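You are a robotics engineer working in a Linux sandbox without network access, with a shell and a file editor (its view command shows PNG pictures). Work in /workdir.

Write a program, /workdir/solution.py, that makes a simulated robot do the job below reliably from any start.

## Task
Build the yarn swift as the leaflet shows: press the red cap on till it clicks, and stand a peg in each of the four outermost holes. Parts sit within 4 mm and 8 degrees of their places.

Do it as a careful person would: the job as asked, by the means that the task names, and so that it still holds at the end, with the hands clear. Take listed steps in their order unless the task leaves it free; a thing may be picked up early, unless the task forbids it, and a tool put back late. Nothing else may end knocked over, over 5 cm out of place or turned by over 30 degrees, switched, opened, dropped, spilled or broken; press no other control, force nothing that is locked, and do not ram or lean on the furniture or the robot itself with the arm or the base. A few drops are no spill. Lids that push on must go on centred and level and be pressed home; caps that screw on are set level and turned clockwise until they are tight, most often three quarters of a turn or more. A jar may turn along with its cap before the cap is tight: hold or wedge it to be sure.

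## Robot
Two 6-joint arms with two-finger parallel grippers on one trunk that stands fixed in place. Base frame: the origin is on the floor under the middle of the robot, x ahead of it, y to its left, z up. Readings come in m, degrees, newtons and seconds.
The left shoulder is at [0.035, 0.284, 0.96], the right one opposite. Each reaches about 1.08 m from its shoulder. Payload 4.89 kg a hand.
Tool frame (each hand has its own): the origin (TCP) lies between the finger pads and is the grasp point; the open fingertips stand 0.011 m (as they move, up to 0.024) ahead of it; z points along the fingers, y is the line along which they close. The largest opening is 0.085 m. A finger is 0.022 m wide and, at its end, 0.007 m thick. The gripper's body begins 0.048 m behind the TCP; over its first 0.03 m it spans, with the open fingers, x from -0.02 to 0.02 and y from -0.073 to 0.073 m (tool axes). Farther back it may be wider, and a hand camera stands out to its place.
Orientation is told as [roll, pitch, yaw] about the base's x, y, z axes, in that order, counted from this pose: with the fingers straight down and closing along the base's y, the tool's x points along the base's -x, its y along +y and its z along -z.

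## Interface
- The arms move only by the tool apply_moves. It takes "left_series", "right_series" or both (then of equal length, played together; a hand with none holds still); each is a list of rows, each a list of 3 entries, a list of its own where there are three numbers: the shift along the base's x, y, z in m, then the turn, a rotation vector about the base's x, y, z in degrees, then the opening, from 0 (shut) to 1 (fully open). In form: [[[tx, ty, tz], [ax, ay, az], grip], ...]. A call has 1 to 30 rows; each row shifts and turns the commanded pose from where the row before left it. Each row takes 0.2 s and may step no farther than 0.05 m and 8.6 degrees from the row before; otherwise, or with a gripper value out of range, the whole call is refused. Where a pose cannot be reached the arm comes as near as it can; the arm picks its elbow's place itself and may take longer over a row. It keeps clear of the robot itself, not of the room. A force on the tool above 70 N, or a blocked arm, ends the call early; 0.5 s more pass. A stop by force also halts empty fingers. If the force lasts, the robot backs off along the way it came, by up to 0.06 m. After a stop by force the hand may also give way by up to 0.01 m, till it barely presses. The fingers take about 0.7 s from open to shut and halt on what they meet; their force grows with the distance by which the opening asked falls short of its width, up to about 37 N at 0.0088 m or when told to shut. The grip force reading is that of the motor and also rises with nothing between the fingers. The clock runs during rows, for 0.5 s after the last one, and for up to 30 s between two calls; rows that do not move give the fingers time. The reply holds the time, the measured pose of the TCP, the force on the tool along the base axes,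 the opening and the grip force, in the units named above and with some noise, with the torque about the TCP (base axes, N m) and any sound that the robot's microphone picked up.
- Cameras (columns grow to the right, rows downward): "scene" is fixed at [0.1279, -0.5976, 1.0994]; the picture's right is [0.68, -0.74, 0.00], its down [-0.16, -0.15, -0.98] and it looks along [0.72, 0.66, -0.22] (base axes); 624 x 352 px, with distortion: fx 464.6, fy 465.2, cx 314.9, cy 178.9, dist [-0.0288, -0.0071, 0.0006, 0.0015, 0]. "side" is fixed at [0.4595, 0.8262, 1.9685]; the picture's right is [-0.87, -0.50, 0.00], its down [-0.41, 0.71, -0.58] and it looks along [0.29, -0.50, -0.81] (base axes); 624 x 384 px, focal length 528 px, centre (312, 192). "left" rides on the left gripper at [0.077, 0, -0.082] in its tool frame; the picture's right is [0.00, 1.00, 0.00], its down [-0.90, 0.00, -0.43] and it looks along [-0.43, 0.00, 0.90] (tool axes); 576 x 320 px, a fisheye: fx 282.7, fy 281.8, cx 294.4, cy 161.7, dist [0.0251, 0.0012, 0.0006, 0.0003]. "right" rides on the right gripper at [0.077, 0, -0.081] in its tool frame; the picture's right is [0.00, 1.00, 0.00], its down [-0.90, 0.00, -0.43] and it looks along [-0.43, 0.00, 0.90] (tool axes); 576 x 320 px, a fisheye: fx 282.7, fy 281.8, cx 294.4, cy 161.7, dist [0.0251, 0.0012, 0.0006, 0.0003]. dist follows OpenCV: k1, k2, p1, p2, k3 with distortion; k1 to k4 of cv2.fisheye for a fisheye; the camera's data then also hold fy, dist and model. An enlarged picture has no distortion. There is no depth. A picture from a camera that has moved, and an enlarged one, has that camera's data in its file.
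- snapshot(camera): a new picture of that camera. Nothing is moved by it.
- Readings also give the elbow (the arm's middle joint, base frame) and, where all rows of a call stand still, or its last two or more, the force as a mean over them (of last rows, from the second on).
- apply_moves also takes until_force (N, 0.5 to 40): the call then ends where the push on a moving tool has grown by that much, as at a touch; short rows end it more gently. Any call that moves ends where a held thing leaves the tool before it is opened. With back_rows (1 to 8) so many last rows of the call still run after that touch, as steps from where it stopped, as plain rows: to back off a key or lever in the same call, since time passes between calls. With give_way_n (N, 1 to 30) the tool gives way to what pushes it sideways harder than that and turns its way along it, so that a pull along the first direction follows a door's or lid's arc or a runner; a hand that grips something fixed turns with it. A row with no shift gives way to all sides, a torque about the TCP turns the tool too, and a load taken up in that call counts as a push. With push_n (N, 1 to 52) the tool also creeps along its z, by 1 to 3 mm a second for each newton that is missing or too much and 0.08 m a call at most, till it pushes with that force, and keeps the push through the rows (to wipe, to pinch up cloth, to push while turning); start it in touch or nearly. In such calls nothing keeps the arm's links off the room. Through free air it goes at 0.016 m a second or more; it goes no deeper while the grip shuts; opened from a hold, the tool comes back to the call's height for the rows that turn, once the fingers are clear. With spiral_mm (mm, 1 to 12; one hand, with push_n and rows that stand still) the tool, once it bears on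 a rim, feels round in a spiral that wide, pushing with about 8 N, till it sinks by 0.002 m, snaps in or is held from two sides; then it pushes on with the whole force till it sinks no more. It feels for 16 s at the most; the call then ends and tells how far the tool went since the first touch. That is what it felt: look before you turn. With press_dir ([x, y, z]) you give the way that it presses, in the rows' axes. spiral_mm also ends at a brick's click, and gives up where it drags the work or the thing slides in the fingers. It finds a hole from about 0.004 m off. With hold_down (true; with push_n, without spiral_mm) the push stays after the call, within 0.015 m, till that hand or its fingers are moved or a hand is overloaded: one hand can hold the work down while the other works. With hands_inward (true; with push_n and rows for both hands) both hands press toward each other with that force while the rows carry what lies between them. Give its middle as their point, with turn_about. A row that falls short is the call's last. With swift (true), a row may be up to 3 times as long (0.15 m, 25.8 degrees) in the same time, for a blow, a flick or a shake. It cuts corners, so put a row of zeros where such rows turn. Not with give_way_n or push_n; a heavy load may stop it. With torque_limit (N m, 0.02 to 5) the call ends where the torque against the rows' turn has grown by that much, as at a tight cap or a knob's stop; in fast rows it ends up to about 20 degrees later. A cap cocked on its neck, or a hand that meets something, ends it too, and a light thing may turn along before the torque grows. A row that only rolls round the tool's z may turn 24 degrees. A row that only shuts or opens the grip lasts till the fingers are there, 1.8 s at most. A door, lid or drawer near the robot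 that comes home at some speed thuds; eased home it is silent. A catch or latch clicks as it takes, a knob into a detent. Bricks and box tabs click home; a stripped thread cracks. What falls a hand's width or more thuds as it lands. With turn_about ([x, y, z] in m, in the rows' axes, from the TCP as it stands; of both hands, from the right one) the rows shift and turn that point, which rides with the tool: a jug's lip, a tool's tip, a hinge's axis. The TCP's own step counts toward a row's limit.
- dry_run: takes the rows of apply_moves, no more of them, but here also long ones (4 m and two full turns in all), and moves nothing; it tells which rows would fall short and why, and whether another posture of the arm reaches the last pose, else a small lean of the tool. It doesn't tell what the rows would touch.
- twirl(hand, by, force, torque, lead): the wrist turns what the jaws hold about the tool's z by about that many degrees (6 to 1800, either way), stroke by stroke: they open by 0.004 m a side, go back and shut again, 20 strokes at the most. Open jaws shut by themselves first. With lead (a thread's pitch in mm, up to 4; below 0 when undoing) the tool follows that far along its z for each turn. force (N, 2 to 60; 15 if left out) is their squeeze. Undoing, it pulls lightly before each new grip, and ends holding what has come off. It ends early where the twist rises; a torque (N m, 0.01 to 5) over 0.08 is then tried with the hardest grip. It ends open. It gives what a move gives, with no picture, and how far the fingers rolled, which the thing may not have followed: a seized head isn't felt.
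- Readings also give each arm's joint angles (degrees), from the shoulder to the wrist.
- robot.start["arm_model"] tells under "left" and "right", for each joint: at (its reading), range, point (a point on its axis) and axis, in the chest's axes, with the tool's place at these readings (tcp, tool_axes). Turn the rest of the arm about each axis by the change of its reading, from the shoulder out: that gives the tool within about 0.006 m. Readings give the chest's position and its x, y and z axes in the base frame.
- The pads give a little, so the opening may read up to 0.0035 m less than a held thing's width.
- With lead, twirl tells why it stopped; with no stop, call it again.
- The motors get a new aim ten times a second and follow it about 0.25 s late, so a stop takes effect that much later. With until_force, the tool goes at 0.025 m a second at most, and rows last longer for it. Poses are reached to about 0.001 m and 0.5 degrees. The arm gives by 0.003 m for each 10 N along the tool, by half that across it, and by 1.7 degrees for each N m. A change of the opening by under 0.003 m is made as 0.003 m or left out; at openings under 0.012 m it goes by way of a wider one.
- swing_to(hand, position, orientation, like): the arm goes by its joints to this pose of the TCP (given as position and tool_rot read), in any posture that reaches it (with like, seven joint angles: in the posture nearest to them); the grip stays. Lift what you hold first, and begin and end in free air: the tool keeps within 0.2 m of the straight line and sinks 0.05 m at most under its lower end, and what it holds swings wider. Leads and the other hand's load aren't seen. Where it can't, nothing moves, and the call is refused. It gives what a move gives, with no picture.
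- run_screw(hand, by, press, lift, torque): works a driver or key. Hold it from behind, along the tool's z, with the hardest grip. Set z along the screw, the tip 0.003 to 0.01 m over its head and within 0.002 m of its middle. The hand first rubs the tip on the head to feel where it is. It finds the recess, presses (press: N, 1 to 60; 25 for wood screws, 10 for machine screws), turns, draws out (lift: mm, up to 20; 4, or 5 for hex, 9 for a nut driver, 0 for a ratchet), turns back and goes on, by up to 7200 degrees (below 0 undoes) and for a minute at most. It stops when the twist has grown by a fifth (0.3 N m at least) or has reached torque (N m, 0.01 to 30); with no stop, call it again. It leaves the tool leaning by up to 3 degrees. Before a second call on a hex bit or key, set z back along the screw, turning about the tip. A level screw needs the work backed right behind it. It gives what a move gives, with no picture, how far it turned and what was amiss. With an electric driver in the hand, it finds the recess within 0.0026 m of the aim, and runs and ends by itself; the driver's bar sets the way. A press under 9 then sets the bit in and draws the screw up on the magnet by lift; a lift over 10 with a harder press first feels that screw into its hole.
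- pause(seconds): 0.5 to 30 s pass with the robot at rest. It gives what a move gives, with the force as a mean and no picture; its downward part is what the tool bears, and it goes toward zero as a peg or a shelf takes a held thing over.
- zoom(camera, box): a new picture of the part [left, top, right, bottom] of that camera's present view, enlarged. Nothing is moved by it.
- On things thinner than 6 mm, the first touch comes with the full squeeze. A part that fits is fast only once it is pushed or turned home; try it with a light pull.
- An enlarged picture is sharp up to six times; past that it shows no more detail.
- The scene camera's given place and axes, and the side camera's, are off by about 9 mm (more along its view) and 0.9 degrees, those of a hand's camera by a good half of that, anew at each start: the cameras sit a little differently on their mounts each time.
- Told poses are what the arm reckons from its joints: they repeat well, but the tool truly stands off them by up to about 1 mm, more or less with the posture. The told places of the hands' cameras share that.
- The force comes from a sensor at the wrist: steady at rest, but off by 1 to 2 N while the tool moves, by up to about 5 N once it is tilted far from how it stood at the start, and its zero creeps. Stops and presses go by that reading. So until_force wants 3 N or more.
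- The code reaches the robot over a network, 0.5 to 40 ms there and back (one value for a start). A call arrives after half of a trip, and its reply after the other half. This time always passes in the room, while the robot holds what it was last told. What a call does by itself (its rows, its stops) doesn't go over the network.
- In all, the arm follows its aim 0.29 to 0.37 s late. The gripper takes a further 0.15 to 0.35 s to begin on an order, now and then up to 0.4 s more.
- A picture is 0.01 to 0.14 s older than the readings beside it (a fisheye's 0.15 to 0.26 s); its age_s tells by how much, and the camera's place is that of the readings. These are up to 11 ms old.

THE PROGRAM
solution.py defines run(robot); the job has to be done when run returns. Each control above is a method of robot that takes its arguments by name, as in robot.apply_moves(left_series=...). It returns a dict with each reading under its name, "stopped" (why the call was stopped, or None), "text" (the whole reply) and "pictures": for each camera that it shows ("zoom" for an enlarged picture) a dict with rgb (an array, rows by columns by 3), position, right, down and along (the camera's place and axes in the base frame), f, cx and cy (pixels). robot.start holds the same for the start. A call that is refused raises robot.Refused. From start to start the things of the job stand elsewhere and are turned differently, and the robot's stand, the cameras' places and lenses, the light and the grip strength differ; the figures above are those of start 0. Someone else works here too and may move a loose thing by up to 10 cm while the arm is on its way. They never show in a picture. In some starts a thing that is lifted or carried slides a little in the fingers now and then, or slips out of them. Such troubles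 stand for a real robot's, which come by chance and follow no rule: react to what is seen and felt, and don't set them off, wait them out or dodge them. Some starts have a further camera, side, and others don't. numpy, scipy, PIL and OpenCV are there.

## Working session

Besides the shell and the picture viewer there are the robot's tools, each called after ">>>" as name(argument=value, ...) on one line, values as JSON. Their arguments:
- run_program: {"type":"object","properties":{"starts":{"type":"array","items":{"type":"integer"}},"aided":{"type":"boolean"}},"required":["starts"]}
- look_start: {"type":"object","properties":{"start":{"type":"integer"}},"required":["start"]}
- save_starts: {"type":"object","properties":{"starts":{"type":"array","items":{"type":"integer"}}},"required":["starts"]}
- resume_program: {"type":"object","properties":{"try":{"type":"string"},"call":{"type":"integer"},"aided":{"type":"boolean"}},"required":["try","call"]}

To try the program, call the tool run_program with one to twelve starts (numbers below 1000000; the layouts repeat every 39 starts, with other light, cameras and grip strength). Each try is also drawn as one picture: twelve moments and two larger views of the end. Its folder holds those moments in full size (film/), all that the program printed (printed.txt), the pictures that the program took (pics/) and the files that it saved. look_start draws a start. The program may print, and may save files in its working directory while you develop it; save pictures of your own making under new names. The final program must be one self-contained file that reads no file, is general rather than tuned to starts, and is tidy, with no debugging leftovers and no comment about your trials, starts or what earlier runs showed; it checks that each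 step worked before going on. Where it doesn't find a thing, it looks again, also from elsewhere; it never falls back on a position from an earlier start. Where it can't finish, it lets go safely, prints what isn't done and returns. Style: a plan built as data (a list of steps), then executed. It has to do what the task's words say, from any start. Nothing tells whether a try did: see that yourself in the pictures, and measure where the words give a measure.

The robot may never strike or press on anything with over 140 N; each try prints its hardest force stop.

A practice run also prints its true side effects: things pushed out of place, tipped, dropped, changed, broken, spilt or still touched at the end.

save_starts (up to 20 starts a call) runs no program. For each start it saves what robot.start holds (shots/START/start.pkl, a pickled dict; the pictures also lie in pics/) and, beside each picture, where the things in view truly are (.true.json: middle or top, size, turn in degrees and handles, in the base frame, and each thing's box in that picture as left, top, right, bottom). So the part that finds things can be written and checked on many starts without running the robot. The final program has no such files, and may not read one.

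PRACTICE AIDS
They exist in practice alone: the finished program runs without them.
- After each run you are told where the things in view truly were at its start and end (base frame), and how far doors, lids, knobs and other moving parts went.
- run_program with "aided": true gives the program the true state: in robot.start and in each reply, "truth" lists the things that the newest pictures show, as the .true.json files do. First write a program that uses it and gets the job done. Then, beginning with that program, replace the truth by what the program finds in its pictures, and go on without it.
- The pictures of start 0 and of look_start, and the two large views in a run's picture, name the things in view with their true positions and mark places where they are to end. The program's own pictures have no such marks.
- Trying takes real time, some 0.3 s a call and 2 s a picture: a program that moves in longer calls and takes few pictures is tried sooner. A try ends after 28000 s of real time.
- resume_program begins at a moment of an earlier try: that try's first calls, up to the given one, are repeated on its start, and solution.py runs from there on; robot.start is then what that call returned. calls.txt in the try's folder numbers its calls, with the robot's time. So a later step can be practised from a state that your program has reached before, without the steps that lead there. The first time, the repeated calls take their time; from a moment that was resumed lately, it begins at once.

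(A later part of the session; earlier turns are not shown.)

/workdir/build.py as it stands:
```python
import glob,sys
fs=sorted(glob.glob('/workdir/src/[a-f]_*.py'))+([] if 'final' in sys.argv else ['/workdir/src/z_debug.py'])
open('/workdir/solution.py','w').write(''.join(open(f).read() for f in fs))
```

View /workdir/runs/041_start230/film.png

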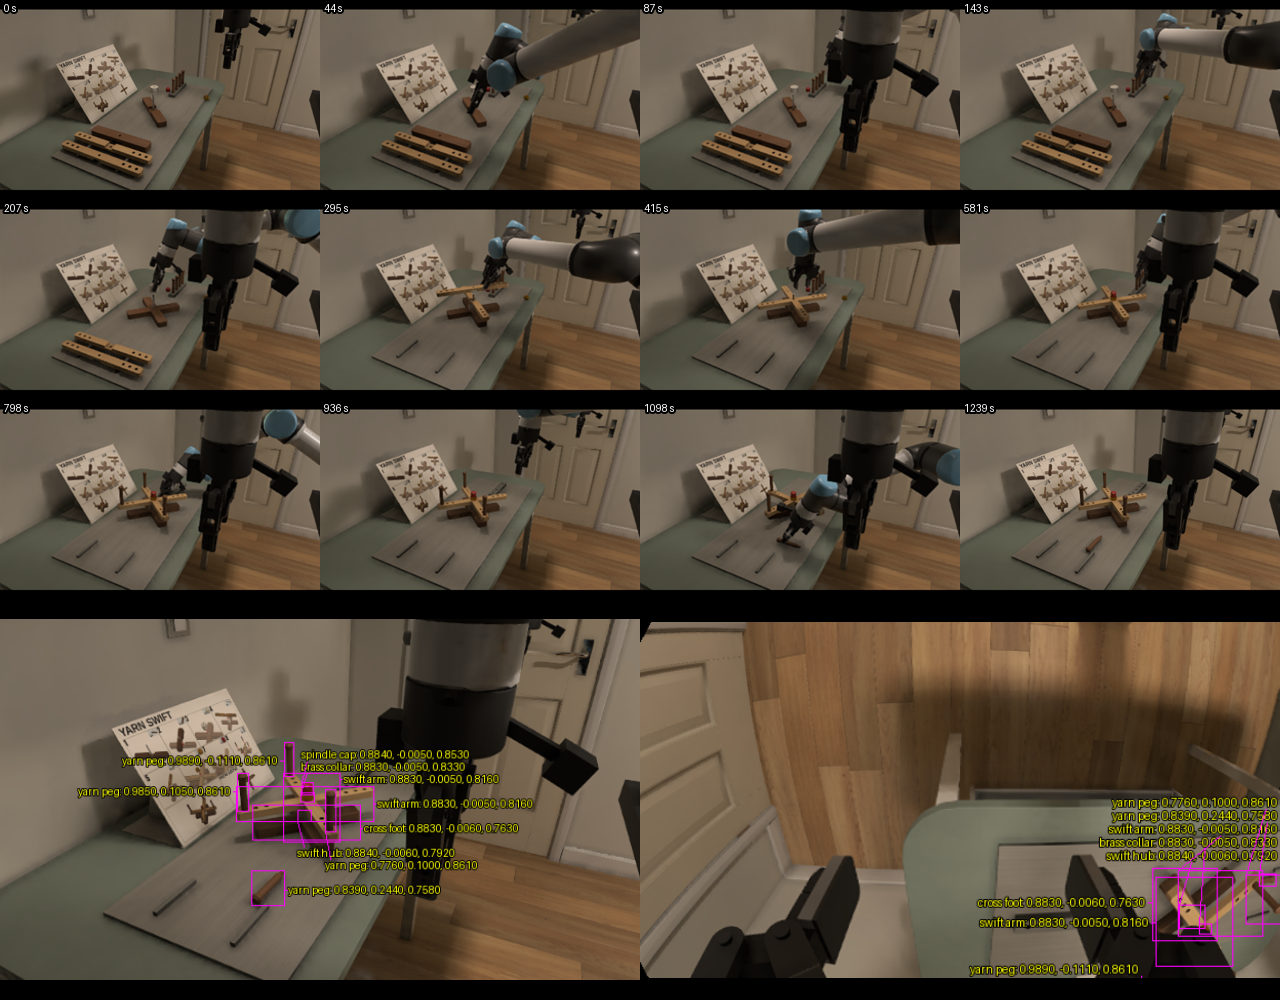

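```bash
cd /workdir; ls runs/041_start230; wc runs/041_start230/debug.txt; cut -c1-220 runs/041_start230/debug.txt | tail -150
```

```text
calls.txt
debug.txt
film
film.png
fits.pkl
pics
printed.txt
solution.py
  166  3025 16318 runs/041_start230/debug.txt
[ 761.6 #26] DRAW_OUT 
[ 761.6 #26] DRAG peg 4 right [ 957.18 -134.31  759.51] yaw 161.5 tilt 88.5 press [-5.9  -5.9  33.59] y45 l40 by [-40.   0.   0.]
[ 787.2 #27]    move right 1 {} [ 899.4 -117.   891.3] F [0.1, 0.4, 0.5] T [-0.01, 0.01, 0.02] w 0.0 []
[ 792.6 #29]    move right 7 {'until_force': 5} [ 951.5 -140.8  798.3] F [2.1, 1.3, 1.9] T [-0.2, 0.31, 0.14] w 0.0 []
[ 795.1 #30]    move right 9 {'until_force': 3.5} [ 951.5 -140.7  790.6] F [1.7, 1.1, 2.4] T [-0.21, 0.25, 0.09] w 0.0 ['stopped in row 9 (right hand): TOUCH']
[ 798.0 #31]    move right 11 {'push_n': 5, 'press_dir': [0, 0, -1]} [ 911.6 -140.6  784.5] F [2.4, 1.2, 1.4] T [-0.16, 0.33, 0.14] w 0.0 []
[ 801.4 #33]    move right 1 {} [ 911.4 -140.4  843.9] F [1.9, 1.2, 1.1] T [-0.15, 0.24, 0.1] w 0.03 []
[ 801.4 #33] CONFIRM peg 4
[ 801.4 #34]    fit9 PEG [34] sup 0.28 [ 918.2  -130.82  764.88] yaw 161.5 tilt 88.1 d [ 5.36 -3.64  0.01] [-0.09  0.33 -0.  ]  0.2s
[ 807.5 #38]    fit10 PEG [36, 38] sup 0.34 [ 929.23 -124.42  763.34] yaw -17.8 tilt 106.5 d [  3.6  -13.2    8.39] [  1.25 -18.07  -0.  ]  1.1s
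[ 807.5 #38]    fit11 PEG [36, 38] sup 0.87 [ 955.52 -132.46  758.52] yaw 161.5 tilt 88.1 d [ -1.94 -13.91  35.74] [ 0.05  0.37 -0.  ]  1.1s
[ 807.5 #38]    fit12 PEG [36, 38] sup 0.86 [ 955.67 -132.44  758.32] yaw 161.5 tilt 88.1 d [-0.21 -0.07  0.13] [ 0.    0.03 -0.  ]  1.1s
[ 807.5 #38]   -> draw_out True
[ 807.5 #38] RECOVER False
[ 817.5 #39] FOLLOW_UP peg 4 [ 776.87 -111.19  860.37] yaw 44.9 tilt 0.0
[ 824.4 #43]    fit13 PEG [41, 43] sup 0.12 [ 774.57 -124.17  861.95] yaw 44.9 tilt 1.1 d [-10.78  -7.57   1.58] [0.93 0.54 0.  ]  0.6s
[ 824.4 #43]    fit14 PEG [41, 43] sup 0.09 [765.12 -97.04 881.1 ] yaw 45.7 tilt 13.8 d [ 1.66 18.32  4.74] [ -7.87 -11.3    0.  ]  0.7s
[ 824.4 #43]    fit15 PEG [41, 43] sup 0.08 [ 795.2  -136.96  861.93] yaw 44.9 tilt 1.5 d [ -5.19 -31.19   1.56] [ 0.23  1.48 -0.  ]  0.7s
[ 824.4 #43]    fit16 PEG [41, 43] sup 0.24 [ 776.12 -137.44  863.7 ] yaw 43.0 tilt 20.0 d [-13.9   13.13   1.36] [ 16.51 -12.48   0.  ]  0.6s
[ 824.4 #43] SEEK peg 4 False
[ 824.4 #43] SURVEY 
[ 832.4 #45]    move right 1 {} [ 651.9 -117.8 1031.2] F [0.3, -0.3, -0.5] T [0.07, 0.01, 0.02] w 0.0853 []
[ 847.2 #57] FOLLOW_UP peg 4 [ 951.  -136.   759.5] yaw -14.0 tilt 90.0
[ 858.3 #62]    fit17 PEG [60, 62] sup 0.82 [ 955.03 -132.49  758.84] yaw -16.2 tilt 88.5 d [0.66 4.38 3.07] [ 4.33 -1.47 -0.  ]  1.1s
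[ 858.3 #62]    fit18 PEG [60, 62] sup 0.50 [ 957.29 -133.27  759.17] yaw -16.1 tilt 90.9 d [ 0.33 -4.17 -5.44] [4.28 0.87 0.  ]  0.9s
[ 858.3 #62] DRAW_OUT 
[ 858.3 #62] DRAG peg 4 right [ 955.03 -132.49  758.84] yaw 161.7 tilt 88.5 press [-5.9  -5.9  33.59] y45 l40 by [-40.   0.   0.]
[ 881.2 #63]    move right 1 {} [907.3 -99.7 890.8] F [-0.8, -0.1, 0.1] T [0.04, -0.14, 0.05] w 0.0 []
[ 887.3 #65]    move right 7 {'until_force': 5} [ 949.2 -138.   797.3] F [1.3, 1.4, 1.4] T [-0.2, 0.21, 0.06] w 0.0 []
[ 889.8 #66]    move right 9 {'until_force': 3.5} [ 949.4 -138.   790.8] F [1.8, 1.4, 2.4] T [-0.18, 0.24, 0.09] w 0.0 ['stopped in row 9 (right hand): TOUCH']
[ 892.7 #67]    move right 11 {'push_n': 5, 'press_dir': [0, 0, -1]} [ 909.4 -137.9  784.1] F [1.7, 1.3, 1.3] T [-0.16, 0.23, 0.09] w 0.0 []
[ 896.1 #69]    move right 1 {} [ 909.2 -137.8  844.1] F [1.7, 1.5, 1.1] T [-0.17, 0.22, 0.06] w 0.022 []
[ 896.1 #69] CONFIRM peg 4
[ 896.1 #70]    fit19 PEG [70] sup 0.31 [ 915.97 -129.06  764.38] yaw 161.7 tilt 88.2 d [ 5.55 -3.55 -0.05] [ 0.16  0.38 -0.  ]  0.2s
[ 902.2 #74]    fit20 PEG [72, 74] sup 0.45 [ 935.3  -126.54  758.96] yaw 161.7 tilt 87.9 d [ -0.32 -12.03  17.36] [ 0.04  0.62 -0.  ]  1.1s
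[ 902.2 #74]    fit21 PEG [72, 74] sup 0.65 [ 950.6  -131.27  758.95] yaw 161.7 tilt 88.0 d [ -0.74 -12.35  33.37] [ 0.03  0.55 -0.  ]  1.1s
[ 902.2 #74]    fit22 PEG [72, 74] sup 0.88 [ 950.7  -131.27  758.92] yaw 161.7 tilt 87.9 d [-0.03 -0.03  0.1 ] [ 0.02  0.13 -0.  ]  0.8s
[ 902.2 #74]   -> draw_out True
[ 902.2 #74] RECOVER False
[ 910.9 #75] FOLLOW_UP peg 4 [ 776.87 -111.19  860.37] yaw 44.9 tilt 0.0
[ 917.8 #79]    fit23 PEG [77, 79] sup 0.08 [762.73 -96.93 860.58] yaw 45.9 tilt 15.7 d [ 0.04 20.08  0.21] [-12.98  -8.82  -0.  ]  0.5s
[ 917.8 #79]    fit24 PEG [77, 79] sup 0.10 [ 774.51 -107.22  864.06] yaw 45.0 tilt 6.2 d [  1.13   4.48 -12.31] [-6.01 -1.71  0.  ]  0.5s
[ 917.8 #79]    fit25 PEG [77, 79] sup 0.11 [ 796.11 -135.45  860.25] yaw 44.9 tilt 1.7 d [ -3.49 -30.76  -0.12] [-0.91  1.38 -0.  ]  0.6s
[ 917.8 #79]    fit26 PEG [77, 79] sup 0.17 [ 787.8  -125.53  862.83] yaw 42.0 tilt 25.1 d [ 1.06 12.85  2.8 ] [ 17.94 -19.77  -0.  ]  0.5s
[ 917.8 #79] SEEK peg 4 False
[ 917.8 #79] SURVEY 
[ 925.3 #81]    move right 1 {} [ 652.1  -42.1 1030.6] F [-0.2, 0.1, -0.7] T [0.02, -0.06, 0.01] w 0.0853 []
[ 940.6 #93] FOLLOW_UP peg 4 [ 948.  -133.   759.5] yaw -14.0 tilt 90.0
[ 951.7 #98]    fit27 PEG [96, 98] sup 0.84 [ 950.51 -131.22  758.54] yaw -16.1 tilt 88.5 d [0.96 2.33 2.  ] [ 4.28 -1.55  0.  ]  1.2s
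[ 951.7 #98]    fit28 PEG [96, 98] sup 0.49 [ 962.44 -135.23  759.48] yaw -16.2 tilt 92.6 d [  0.02  -1.33 -14.55] [4.33 2.58 0.  ]  1.0s
[ 951.7 #98] SWING_ROTOR 30
[ 951.7 #98] MEASURE_SWIFT left
[ 976.8 #103]    fit29 SPINDLE_FOOT [101, 103] sup 0.82 [882.87  -5.22 762.94] yaw -44.9 tilt 0.0 d [-0.22  0.05 -0.06] [ 0.    0.01 -0.1 ]  1.7s
[ 976.8 #103]    fit30 LOWER_ARM [101, 103] sup 0.82 [882.71  -5.45 815.89] yaw -45.1 tilt 0.1 d [ 0.12 -0.05  0.17] [0.   0.09 0.11]  1.8s
[ 976.8 #103]    fit31 UPPER_ARM [101, 103] sup 0.79 [883.31  -5.25 815.32] yaw 44.8 tilt 0.1 d [ 0.18 -0.14 -0.16] [-0.02  0.09 -0.06]  2.2s
[ 984.2 #104]    move left 1 {} [909.5 149.1 889. ] F [0.4, 1.7, 0.1] T [-0.25, 0.05, 0.03] w 0.0445 []
[ 991.0 #106]    move left 14 {'until_force': 6} [843.5  33.6 843.2] F [0.3, 1.1, 0.8] T [-0.21, 0.03, 0.01] w 0.0445 []
[ 992.5 #107]    move left 1 {} [843.6  33.7 843.3] F [0.6, 1.4, 1.0] T [-0.17, -0.01, 0.04] w 0.03 []
[ 996.4 #108]    move left 16 {'until_force': 8} [829.    8.3 843.4] F [0.3, 2.4, 1.1] T [-0.23, 0.04, 0.04] w 0.03 []
[ 997.7 #109]    move left 1 {} [829.    8.3 843.4] F [0.1, 1.4, 0.6] T [-0.24, 0.02, 0.0] w 0.0445 []
[1000.6 #111] MEASURE_SWIFT left
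[1005.6 #115]    fit32 SPINDLE_FOOT [113, 115] sup 0.76 [882.53  -5.82 762.71] yaw -44.9 tilt 0.0 d [ 0.18 -0.66 -0.23] [-0.    0.01 -0.02]  2.0s
[1005.6 #115]    fit33 LOWER_ARM [113, 115] sup 0.74 [881.78  -6.02 816.01] yaw -14.9 tilt 0.0 d [-0.09  0.4  -0.87] [-0.03 -0.03  0.16]  1.7s
[1005.6 #115]    fit34 UPPER_ARM [113, 115] sup 0.94 [882.03  -5.71 815.31] yaw 73.4 tilt 0.0 d [-0.21  0.13 -0.12] [-0.01 -0.04 -1.6 ]  2.1s
[1005.6 #115] DRAW_OUT 
[1005.6 #115] DRAG peg 4 right [ 950.51 -131.22  758.54] yaw 161.7 tilt 88.5 press [ 0.88  0.   34.91] y0 l20 by [40.  0.  0.]
[1019.1 #116]    move right 1 {} [ 499.5 -500.7 1079.8] F [0.4, -0.5, -0.9] T [0.09, 0.03, 0.02] w 0.0 []
[1029.8 #119]    move right 7 {'until_force': 5} [ 951.7 -130.1  798. ] F [0.9, 0.4, 0.3] T [-0.03, 0.11, 0.02] w 0.0 []
[1032.4 #120]    move right 9 {'until_force': 3.5} [ 951.5 -130.2  791.9] F [0.6, 0.5, 2.0] T [-0.05, 0.06, 0.01] w 0.0 ['stopped in row 9 (right hand): TOUCH']
[1035.2 #121]    move right 11 {'push_n': 5, 'press_dir': [0, 0, -1]} [ 990.4 -130.5  791.2] F [-0.1, 1.1, 1.7] T [-0.1, 0.02, -0.01] w 0.0 []
[1038.4 #123]    move right 1 {} [ 990.9 -130.4  850.4] F [0.4, 0.8, -0.3] T [-0.07, 0.01, -0.03] w 0.022 []
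[1038.4 #123] CONFIRM peg 4
[1038.4 #124]    fit35 PEG [124] sup 0.18 [ 988.32 -137.31  757.  ] yaw 161.7 tilt 88.5 d [-1.53  6.47 -0.21] [-0.42 -0.04 -0.  ]  0.2s
[1045.6 #128]    fit36 PEG [126, 128] sup 0.52 [ 973.35 -136.04  753.54] yaw -18.7 tilt 91.3 d [ -4.6    9.96 -14.91] [-0.38 -2.87 -0.  ]  1.3s
[1045.6 #128]    fit37 PEG [126, 128] sup 0.94 [ 964.29 -132.4   758.7 ] yaw 161.7 tilt 88.1 d [  0.83   9.34 -24.52] [-0.03  0.35  0.  ]  1.2s
[1045.6 #128]    fit38 PEG [126, 128] sup 0.94 [ 964.23 -132.39  758.76] yaw 161.7 tilt 88.1 d [ 0.06  0.01 -0.06] [-0.01  0.02  0.  ]  1.2s
[1045.6 #128]   -> draw_out True
[1045.6 #128] TRANSFER peg 4 right cost 11.5 pick [ 970.65 -134.52  780.66] y162 l-32 seat [788.  221.  759.5] real 1700
[1045.6 #128] PICK 
[1060.7 #130] CONFIRM peg 4
[1060.7 #131]    fit39 PEG [131] sup 0.70 [ 963.86 -130.86  758.04] yaw 161.7 tilt 88.6 d [-0.7  -1.34 -0.85] [ 0.05 -0.48 -0.  ]  0.2s
[1069.3 #135]    fit40 PEG [133, 135] sup 0.91 [ 964.04 -132.13  759.28] yaw 161.7 tilt 88.3 d [ 0.53 -0.19 -0.24] [ 0.06 -0.26  0.  ]  0.8s
[1079.9 #137]    move right 12 {'until_force': 6} [ 970.8 -133.7  782.5] F [0.5, 0.5, 1.1] T [0.01, 0.09, -0.01] w 0.022 []
[1081.4 #138]    move right 1 {} [ 970.7 -133.7  782.5] F [0.2, 0.5, 1.1] T [0.02, 0.06, -0.01] w 0.0155 []
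[1083.1 #139] PLACE 
[1091.4 #141]    move right 1 {} [795.9 221.4 826.9] F [0.5, 0.7, 1.0] T [-0.05, 0.09, 0.01] w 0.0155 []
[1091.4 #142]    fit41 PEG [142] sup 0.35 [787.84 222.45 805.27] yaw 179.8 tilt 89.9 d [-0.5  -1.06 -0.35] [ 0.02  0.04 -0.04]  0.2s
[1091.4 #142]    fit42 PEG [142] sup 0.86 [788.43 222.84 800.72] yaw -172.2 tilt 89.4 d [-2.27 -1.46  3.89] [ 0.1   0.46 -0.02]  0.2s
[1091.4 #142]   !! place the peg 4 lies badly in the fingers
[1091.4 #142]   !! transfer the peg 4 lies badly in the fingers
[1091.4 #142] RECOVER True
[1091.4 #142] PUT_DOWN 
[1097.6 #143]    move right 26 {'until_force': 5} [795.9 221.2 784.3] F [0.9, 0.4, 2.0] T [-0.01, 0.09, 0.01] w 0.0155 ['stopped in row 25 (right hand): TOUCH']
[1098.9 #144]    move right 1 {} [795.9 221.2 784.3] F [0.8, 0.4, 1.3] T [-0.01, 0.16, 0.01] w 0.0295 []
[1100.8 #145] FOLLOW_UP peg 4 [ 839.25 -149.48  860.31] yaw 73.4 tilt 0.0
[1111.1 #149]    fit43 PEG [147, 149] sup 0.19 [ 852.42 -147.82  861.95] yaw 72.9 tilt 11.7 d [  5.35 -12.15   1.64] [ 6.51 -9.76  0.  ]  0.5s
[1111.1 #149]    fit44 PEG [147, 149] sup 0.17 [ 826.13 -145.7   862.15] yaw 71.8 tilt 19.5 d [ -0.11  13.66 -14.16] [ 12.17 -15.2    0.  ]  0.5s
[1111.1 #149]    fit45 PEG [147, 149] sup 0.15 [ 846.43 -165.13  860.12] yaw 73.2 tilt 7.1 d [-12.95 -11.34  -0.2 ] [ 4.83 -5.19  0.  ]  0.7s
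[1111.1 #149]    fit46 PEG [147, 149] sup 0.24 [ 848.58 -168.82  880.86] yaw 73.8 tilt 6.7 d [-1.02 -1.35 21.11] [1.87 5.72 0.  ]  0.7s
[1111.1 #149] SEEK peg 4 False
[1111.1 #149] SURVEY 
[1118.0 #151]    move right 1 {} [ 608.1 -104.  1029.5] F [0.2, 0.0, 0.1] T [0.02, 0.01, 0.01] w 0.0853 []
[1130.1 #159]    move left 1 {} [ 608.5  103.3 1030.2] F [0.4, 0.7, 0.0] T [-0.14, 0.04, 0.02] w 0.0848 []
[1134.8 #164] FOLLOW_UP peg 4 [786.  218.  759.5] yaw -2.0 tilt 90.0
[1143.9 #168]    fit47 PEG [166, 168] sup 0.94 [788.32 221.1  758.86] yaw -1.0 tilt 88.6 d [0.64 3.18 2.21] [-1.95 -1.38 -0.  ]  0.9s
[1143.9 #168]    fit48 PEG [166, 168] sup 0.59 [787.64 221.12 759.13] yaw -1.1 tilt 91.8 d [ 0.37 -3.18 -1.53] [-1.86  1.8  -0.  ]  1.0s
[1143.9 #168] TRANSFER peg 4 left cost 3.7 pick [787.87 221.1  777.87] y-0 l1 seat [838.  246.  759.5] real 1890
[1143.9 #168] PICK 
[1155.7 #169]    move left 1 {} [781.9 189.5 899.5] F [0.5, 1.4, 1.0] T [-0.24, 0.06, 0.02] w 0.022 []
[1159.6 #170] CONFIRM peg 4
[1159.6 #171]    fit49 PEG [171] sup 0.91 [788.85 221.21 757.31] yaw 180.0 tilt 88.3 d [-1.56 -0.11  0.49] [ 0.04  0.32 -0.  ]  0.3s
[1163.1 #172]    move left 12 {'until_force': 6} [787.8 220.4 776.9] F [-0.4, 0.8, 0.2] T [-0.16, -0.08, 0.01] w 0.022 []
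[1164.4 #173]    move left 1 {} [787.9 220.5 776.7] F [-0.3, 1.0, 0.1] T [-0.19, -0.05, 0.02] w 0.0155 []
[1166.0 #174] PLACE 
[1169.8 #176]    fit50 PEG [176] sup 0.95 [836.59 246.97 804.52] yaw -72.5 tilt 89.7 d [-1.76  0.69  0.17] [-0.   -0.31  0.07]  0.3s
[1169.8 #176]    fit51 PEG [176] sup 0.95 [836.6  247.06 804.38] yaw -77.3 tilt 89.6 d [-1.86  0.68  0.3 ] [ 0.   -0.42  0.06]  0.3s
[1174.0 #177]    move left 14 {'until_force': 5} [839.  244.1 784. ] F [-0.1, 0.9, 0.1] T [-0.18, -0.03, 0.02] w 0.0155 []
[1174.0 #177] SET_DOWN [838.69 244.34 778.69] y90 l-0
[1175.4 #178]    move left 4 {'until_force': 5} [838.9 244.4 778.5] F [0.0, 0.8, 0.2] T [-0.15, 0.01, 0.02] w 0.0155 []
[1175.4 #178]   -> set_down True
[1176.7 #179]    move left 1 {} [838.9 244.4 778.5] F [-0.2, 0.8, 0.3] T [-0.15, -0.02, 0.02] w 0.0225 []
[1179.5 #181] CHECK_SEAT [838.  246.  759.5] yaw 90.0 tilt 90.0
[1179.5 #181] CONFIRM peg 4
[1179.5 #182]    fit52 PEG [182] sup 0.94 [838.39 245.18 757.22] yaw -90.0 tilt 87.9 d [-2.08  0.18 -0.84] [-0.02  2.16 -0.  ]  0.2s
[1179.5 #182] SWING_ROTOR -30.06307337429692
[1179.5 #182] MEASURE_SWIFT left
[1194.2 #187]    fit53 SPINDLE_FOOT [185, 187] sup 0.74 [882.88  -5.46 763.12] yaw -44.8 tilt 0.0 d [-0.    0.5   0.41] [-0.    0.01  0.11]  1.5s
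[1194.2 #187]    fit54 LOWER_ARM [185, 187] sup 0.77 [882.12  -5.51 816.03] yaw -14.7 tilt 0.1 d [-0.05  0.15 -0.39] [-0.    0.07  0.03]  1.4s
[1194.2 #187]    fit55 UPPER_ARM [185, 187] sup 0.78 [882.33  -5.44 815.75] yaw 73.7 tilt 0.0 d [-0.24 -0.04  0.41] [ 0.01 -0.    0.09]  1.7s
[1200.2 #188]    move left 1 {} [ 762.9 -106.3  888.3] F [-0.2, 0.5, -0.5] T [-0.05, -0.08, -0.03] w 0.0445 []
[1206.8 #190]    move left 13 {'until_force': 6} [829.8   9.3 842.9] F [-0.2, 0.9, 0.1] T [-0.17, -0.04, 0.02] w 0.0445 []
[1208.8 #191]    move left 1 {} [829.6   9.1 842.6] F [-1.5, 0.7, 0.8] T [-0.2, -0.1, -0.01] w 0.03 []
[1212.7 #192]    move left 16 {'until_force': 8} [843.1  33.9 842.6] F [0.0, -0.1, 0.7] T [-0.16, -0.08, 0.02] w 0.03 []
[1213.9 #193]    move left 1 {} [843.1  34.  842.6] F [-0.4, 0.6, 0.2] T [-0.13, -0.08, 0.02] w 0.0445 []
[1216.9 #195] MEASURE_SWIFT left
[1227.2 #199]    fit56 SPINDLE_FOOT [197, 199] sup 0.82 [882.75  -5.47 762.92] yaw -44.9 tilt 0.0 d [-0.09 -0.1  -0.2 ] [ 0.    0.02 -0.12]  2.1s
[1227.2 #199]    fit57 LOWER_ARM [197, 199] sup 0.81 [882.06  -5.15 815.94] yaw -44.9 tilt 0.1 d [ 0.29 -0.21 -0.17] [ 0.    0.1  -0.05]  1.9s
[1227.2 #199]    fit58 UPPER_ARM [197, 199] sup 0.83 [882.56  -5.31 815.54] yaw 46.9 tilt 0.1 d [ 0.12 -0.27 -0.11] [-0.01  0.06  3.44]  2.1s
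[1239.0 #201] END spindle foot False [882.75  -5.47 762.92] yaw -44.9 tilt 0.0
[1239.0 #201] END cross foot True [882.75  -5.47 762.92] yaw 45.1 tilt 0.0
[1239.0 #201] END lower arm True [882.06  -5.15 815.94] yaw -44.9 tilt 0.1
[1239.0 #201] END upper arm True [882.56  -5.31 815.54] yaw 46.9 tilt 0.1
[1239.0 #201] END peg 1 True [984.98 104.33 860.39] yaw 46.9 tilt 0.1
[1239.0 #201] END peg 2 True [ 988.42 -111.04  860.67] yaw -44.9 tilt 0.1
[1239.0 #201] END peg 3 True [775.82 100.62 861.2 ] yaw -44.9 tilt 0.1
[1239.0 #201] END peg 4 False [838.39 245.18 757.22] yaw -90.0 tilt 87.9
[1239.0 #201] END hub True [882.76  -5.48 791.92] yaw -44.9 tilt 0.0
[1239.0 #201] END collar True [882.77  -5.49 832.92] yaw -44.9 tilt 0.0
[1239.0 #201] END cap True [882.77  -5.49 852.92] yaw -44.9 tilt 0.0
[1239.0 #201] real 2059.8733015060425
```

```bash
cd /workdir && sed -n 274,520p src/f_builder.py
```

```text
        self.put(part, frame)

    def measure_swift(self, arm):
        """Measures the spindle foot, and the arms that can spin on it, with this arm's camera."""
        views = self.look(arm, self.foot, 2)
        for shift, swing, spin in ((4, 2, 3), (15, 6, 20), (4, 2, 3)):
            seen = [self.refit(self.foot, views, (shift, shift, 1, 0.15, 0.15, swing))]
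            seen += [self.refit(part, views, (shift / 5, shift / 5, 0.7, 0.3, 0.3, spin))
                     for part in self.rotor if part.seat]
            if all(seen) and shift < 10:
                return
        if not self.parts["hub"].seat:
            self.lose(self.foot)
        raise Setback("the swift is not where it was")


# ---------------------------------------------------------------- handling

HOVER = 15 * MM     # how far a held part stays over its seat's entry while it is looked at
NEARLY = 5 * MM     # from this height over its seat a part drops home by itself
FEATHER, TOUCH, NUDGE, PRESSES = 3.5, 5, 8, (18, 27, 36)     # newtons


class Builder(Bench):
    """Takes parts to their seats."""

    def posture_costs(self, arm, part, frame, tools, lift):
        """Costs of tool poses at a part that has this pose, as far as they don't depend on other things."""
        tips = np.array([(x, y * (part.span / 2 + 7 * MM), fingertip_reach(part.span))
                         for x in (-0.011, 0.011) for y in (-1, 1)])
        lowest = (tools[..., 2, :3] @ tips.T).min(-1) + tools[..., 2, 3]
        lean = np.degrees(np.arccos(np.clip(-tools[..., 2, 2], -1, 1)))
        usable = (lean < 61) & ((np.abs(tools[..., 2, 1]) < 0.45) | part.is_on_edge)
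        usable &= lowest > Thing(part.shape, frame).outline()[:, 2].min() + 2.5 * MM
        costs = np.full(lean.shape, np.inf)
        costs[usable] = (np.maximum(arm.strain(tools[usable]), arm.strain(raised(tools[usable], lift)))
                         + (lean[usable] / 45) ** 2 + (arm.joints(tools[usable])[:, 5] / 2) ** 2)
        return costs

    def roomiest(self, arm, part, frame, tools, costs):
        """Of the tool poses at a part, the cheapest once the room round the hand is counted: its cost and index."""
        things, costs, usable = [Thing(part.shape, frame), *self.obstacles(part)], costs.copy(), np.isfinite(costs)
        gaps = arm.gaps(tools[usable], things, part.opening) / MM
        costs[usable] += np.where(gaps.min(1) > 2.5, np.sum((np.maximum(9 - gaps[:, 1:], 0) / 6) ** 2, 1), np.inf)
        for index in np.argsort(costs)[:np.isfinite(costs).sum()]:
            way_up = np.array([raised(tools[index], height) for height in np.arange(0.015, 0.08, 0.015)])
            if arm.gaps(way_up, things, part.opening).min() > 2.5 * MM:
                return costs[index], index
        return np.inf, 0

    def best_way(self, part, start, seat):
        """The best hand and grasp that serve both at the start pose and at the seat."""
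        (grips, grip_costs), turns, best = part.grips(), part.symmetries(), Way()
        ends = [(frame, frame @ turns @ grips[:, None], self.lift_for(part, frame)) for frame in (start, seat.pose)]
        for arm in self.arms:
            costs = [self.posture_costs(arm, part, *end) for end in ends]
            bounds = grip_costs + sum(cost.min(1) for cost in costs)
            for index in np.argsort(bounds):
                if bounds[index] >= best.cost - 1:
                    break
                (taking, first), (leaving, _) = (self.roomiest(arm, part, frame, tools[index], cost[index])
                                                 for (frame, tools, _), cost in zip(ends, costs))
                if grip_costs[index] + taking + leaving < best.cost:
                    best = Way(grip_costs[index] + taking + leaving, arm, part, seat, turns[first] @ grips[index])
        return best

    def best_twist(self, arm, seat):
        """The harmless turn of the held part in the seat that suits the arm best, or None if none will do."""
        part, turns = arm.load, arm.load.symmetries()
        tools = seat.pose @ turns @ inverse(arm.hold)
        costs = self.posture_costs(arm, part, seat.pose, tools, self.lift_for(part, seat.pose))
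        cost, index = self.roomiest(arm, part, seat.pose, tools, costs)
        return turns[index] if np.isfinite(cost) else None

    def lift_for(self, part, frame):
        """How far the hand has to rise from a grasp to be clear of the part, or the part to be off the spindle."""
        outline = Thing(part.shape, frame).outline()[:, 2]
        if self.foot.pose is not None and np.linalg.norm((frame - self.foot.pose)[:2, 3]) < 0.01:
            return max(self.foot.pose[2, 3] + SPINDLE.height - outline.min() + HOVER, 0.05)
        return max(outline.max() - frame[2, 3] + 0.03, 0.05)

    def free_holes(self):
        """The outermost holes without a peg, the farthest first."""
        holes = [Seat(bar, level((end * OUTER_HOLE, 0, (bar.shape.height + PEG.height) / 2 - TENON)), TENON)
                 for bar in self.rotor if bar.seat for end in (1, -1)]
        holes = [hole for hole in holes if all(apart(hole.pose, peg.seat.pose) > 0.02 for peg in self.pegs if peg.seat)]
        return sorted(holes, key=lambda hole: -hole.pose[0, 3] - 0.5 * hole.pose[1, 3])

    def rests(self, part):
        """Seats where a part can be put down to be gripped anew: free holes, and roomy places on the board."""
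        seats, others = [], self.others(part)
        if part.is_bar:
            stances = [turn(UP * yaw) @ side for yaw in (0, 90) for side in (TIPPING if part.is_on_edge else [UPRIGHT])]
        elif part.shape is PEG:
            stances = LYING[::2]
            seats = [hole for hole in self.free_holes() if all(apart(hole.pose, o.pose) > 0.02 for o in others)]
        else:
            stances = [UPRIGHT, *LYING[::2]]
        if self.foot.pose is not None:
            others += [Thing(Block(0.34, 0.05, 0.3), self.foot.pose @ level(0, yaw)) for yaw in (0, 90)]
        places = [(x, y, BOARD.height / 2) for x in np.arange(-0.15, 0.1, 0.025) for y in np.arange(-0.4, 0.41, 0.025)]
        for stance in stances:
            frames = np.array([level(place) @ self.standing(part, stance) for place in places])
            points = np.array([carry(frame, part.shape.edges[::20, 0]) for frame in frames])
            on_board = np.all(np.abs(points[..., :2]) < np.array([BOARD.length, BOARD.width]) / 2, (1, 2))
            room = np.min([thing.distance(carry(self.board.pose, points)).min(1) for thing in others], 0)
            merit = np.where(on_board & (room > 0.012), np.minimum(room, 0.08), -np.inf)
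            merit -= 0.1 * np.linalg.norm(frames[:, :2, 3] - (-0.1, 0), axis=1)
            if np.isfinite(merit.max()):
                seats.append(Seat(self.board, frames[merit.argmax()]))
        return seats

    def detour(self, candidates, seat=None):
        """The way to a rest from which the seat can be reached, failing that to any rest."""
        fallback = Way()
        for part in candidates:
            for rest in self.rests(part):
                way = self.best_way(part, part.pose, rest)
                if way.arm and not rest.holds(part):
                    if not seat or self.best_way(part, rest.pose, seat).arm:
                        return way
                    fallback = fallback if fallback.arm else way
        return fallback

    def next_way(self, candidates, seat):
        """Takes the handiest candidate to the seat, or to a rest on the way.

        What lies in the seat, or is heavy and leans on the swift's arms, is cleared away first.
        """
        for part in self.loose():
            keep_free = [bar for bar in self.rotor if bar.seat and part.is_bar and tilt(part.pose) > 6]
            keep_free += [] if part in candidates else [Thing(candidates[0].shape, seat.pose)]
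            if any(thing.distance(part.outline()).min() < 4 * MM for thing in keep_free):
                return self.detour([part])
        way = min((self.best_way(part, part.pose, seat) for part in candidates), key=lambda way: way.cost)
        return way if way.arm else self.detour(candidates, seat)

    @contextmanager
    def imagining(self, part, frame):
        """For planning: takes the part to have this pose, and what is built on it to have gone along."""
        start = part.pose
        self.put(part, frame)
        yield
        self.put(part, start)

    def best_swing(self, angle):
        """The best hand and grasp for swinging the arms round the spindle by this angle, if they touch nothing."""
        part, best = self.rotor[0], Way()
        grips, grip_costs = part.grips()
        grasps = np.concatenate(part.symmetries()[:, None] @ grips)
        for arm in self.arms:
            costs = np.tile(grip_costs, 2)
            for swing in np.linspace(0, angle, 10):
                with self.imagining(part, part.pose @ level(0, swing)):
                    if any(bar.distance(other.outline()).min() < 5 * MM
                           for bar in self.rotor if bar.seat for other in self.loose()):
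                        return best
                    costs += self.posture_costs(arm, part, part.pose, part.pose @ grasps, 0.08) / 5
                    usable = np.flatnonzero(np.isfinite(costs))
                    gaps = arm.gaps(part.pose @ grasps[usable], self.obstacles(part), part.opening)
                    costs[usable[gaps.min(1) < 5 * MM]] = np.inf
            cost, index = self.roomiest(arm, part, part.pose, part.pose @ grasps, costs)
            if cost < best.cost:
                best = Way(cost, arm, part, part.seat, grasps[index])
        return best

    def best_press(self, part, shift=0 * UP):
        """The best hand and pose from a part's middle to set the shut fingertips on it and draw it by the shift."""
        turns, best = np.array(list(product(range(-120, 121, 15), range(0, 51, 10)))), Way()
        column = line(0 * UP, 0.06 * UP, 0.2 * MM)
        top = column[np.argmax(part.distance(part.pose[:3, 3] + column) > 0)]
        presses = np.array([pose(top, tool_axes(*angles)) @ pose((-0.01, 0, -fingertip_reach(0))) for angles in turns])
        tools = pose(part.pose[:3, 3]) @ presses
        for arm in self.arms:
            costs = (turns[:, 1] / 20) ** 2 + 0.3 * np.abs(arm.joints(tools) - arm.joints(arm.tool)).sum(1)
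            costs[arm.gaps(tools, [part], MM)[:, 0] < -1.5 * MM] = np.inf
            for offset in (0 * UP, 0.025 * UP, 0.05 * UP, shift / 2, shift, shift + 0.05 * UP):
                gaps = arm.gaps(pose(offset) @ tools, self.obstacles(part), MM).min(1) / MM
                costs += arm.strain(pose(offset) @ tools) / 6 + np.where(gaps > 2.5, np.maximum(8 - gaps, 0), np.inf)
            if costs.min() < best.cost:
                best = Way(costs.min(), arm, part, part.seat, presses[costs.argmin()])
        return best

    def poise(self, way):
        """Brings the shut fingertips just over a part; returns the tool pose in which they touch it."""
        tool, self.inspected = pose(way.part.pose[:3, 3]) @ way.grasp, False
        way.arm.open_to(0)
        self.travel(way.arm, raised(tool, 0.03))
        if way.arm.move(raised(tool, 5 * MM), 0.004, until_force=TOUCH):
            raise Setback(f"the fingers met something on their way to the {way.part.name}")
        return tool

    def hover(self, way):
        """Brings the open fingers over the grasp."""
        way.arm.open_to(way.part.opening)
        self.travel(way.arm, raised(way.part.pose @ way.grasp, self.lift_for(way.part, way.part.pose)))

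    def close_on(self, way):
        arm, part = way.arm, way.part
        tool, self.inspected = part.pose @ way.grasp, False
        above = raised(tool, self.lift_for(part, part.pose) - 0.01)
        if apart(arm.tool, above) > 0.02:
            self.hover(way)
        touched = arm.follow(straight(arm.aim, above, 0.005) + straight(above, tool, 0.005), until_force=TOUCH + 1)
        if touched and apart(arm.tool, tool) > 2 * MM:
            raise Setback(f"the fingers met something on their way to the {part.name}")
        arm.open_to(0)
        if abs(arm.width - part.span + MM) > 3.5 * MM:
            raise Setback(f"the fingers did not close on the {part.name}")

    def pick(self, way):
        arm, part, planned = way.arm, way.part, way.part.pose
        self.hover(way)
        self.confirm(arm, part)
        if apart(planned, part.pose) > 8 * MM:
            raise Setback(f"the {part.name} has moved")
        self.close_on(way)
        arm.load, arm.hold = part, inverse(way.grasp)
        arm.rise(self.lift_for(part, part.pose))

    def check_hold(self, arm, seat):
        """Measures how the part lies in the fingers and, in the same picture, where its support is."""
        part, sight = arm.load, arm.sight(arm.tool)
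        entry = seat.pose[:3, 3] + UP * (seat.depth - part.shape.height / 2 - 0.015)
        points = np.r_[carry(part.pose, sight.edges(part, [])[0][:, 0]), [entry]]
        views = [arm.close_up(points[np.linalg.norm(points - sight.eye, axis=1) > 0.075], 0.012)]
        firm, slid = (fit(views, part.shape, part.pose, spread, self.others(), arm.tool[:3, :3])
                      for spread in ((0.8, 0.5, 0.8, 0.3, 1, 0.3), (6, 0.7, 6, 1, 8, 1)))
        found = slid if slid.support > firm.support + 0.1 else firm
        if found.support < SURE:
            raise Setback(f"the {part.name} is not to be made out in the fingers")
        part.pose, arm.hold = found.pose, inverse(arm.tool) @ found.pose
        if seat.support is self.foot:
            lengthwise = 0.1 if part.is_bar else 1.5    # a bar hides what tells where along its length the foot is
            self.refit(self.foot, views, (lengthwise, 1.5, 0.5, 0.05, 0.05, 0.15))
        elif seat.support is not self.board:
            self.refit(seat.support, views, (1.2, 1.2, 0.5, 0.1, 0.1, 0.6))

    def line_up(self, arm, seat, height):
        """Holds the part over the seat and measures it in the fingers; returns the tool pose that seats it."""
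        part = arm.load
        for _ in range(3):
            twist = self.best_twist(arm, seat)
            if twist is None:
                raise Setback(f"the {part.name} lies badly in the fingers")
            self.travel(arm, raised(seat.pose @ twist @ inverse(arm.hold), height))
            before = part.pose
```

```bash
cd /workdir && python3 build.py final && cmp solution.py final_v33.py && python3 -c "import solution" && grep -n "debug\|open(\|pickle\|truth" solution.py
```

```text
(no output)
```

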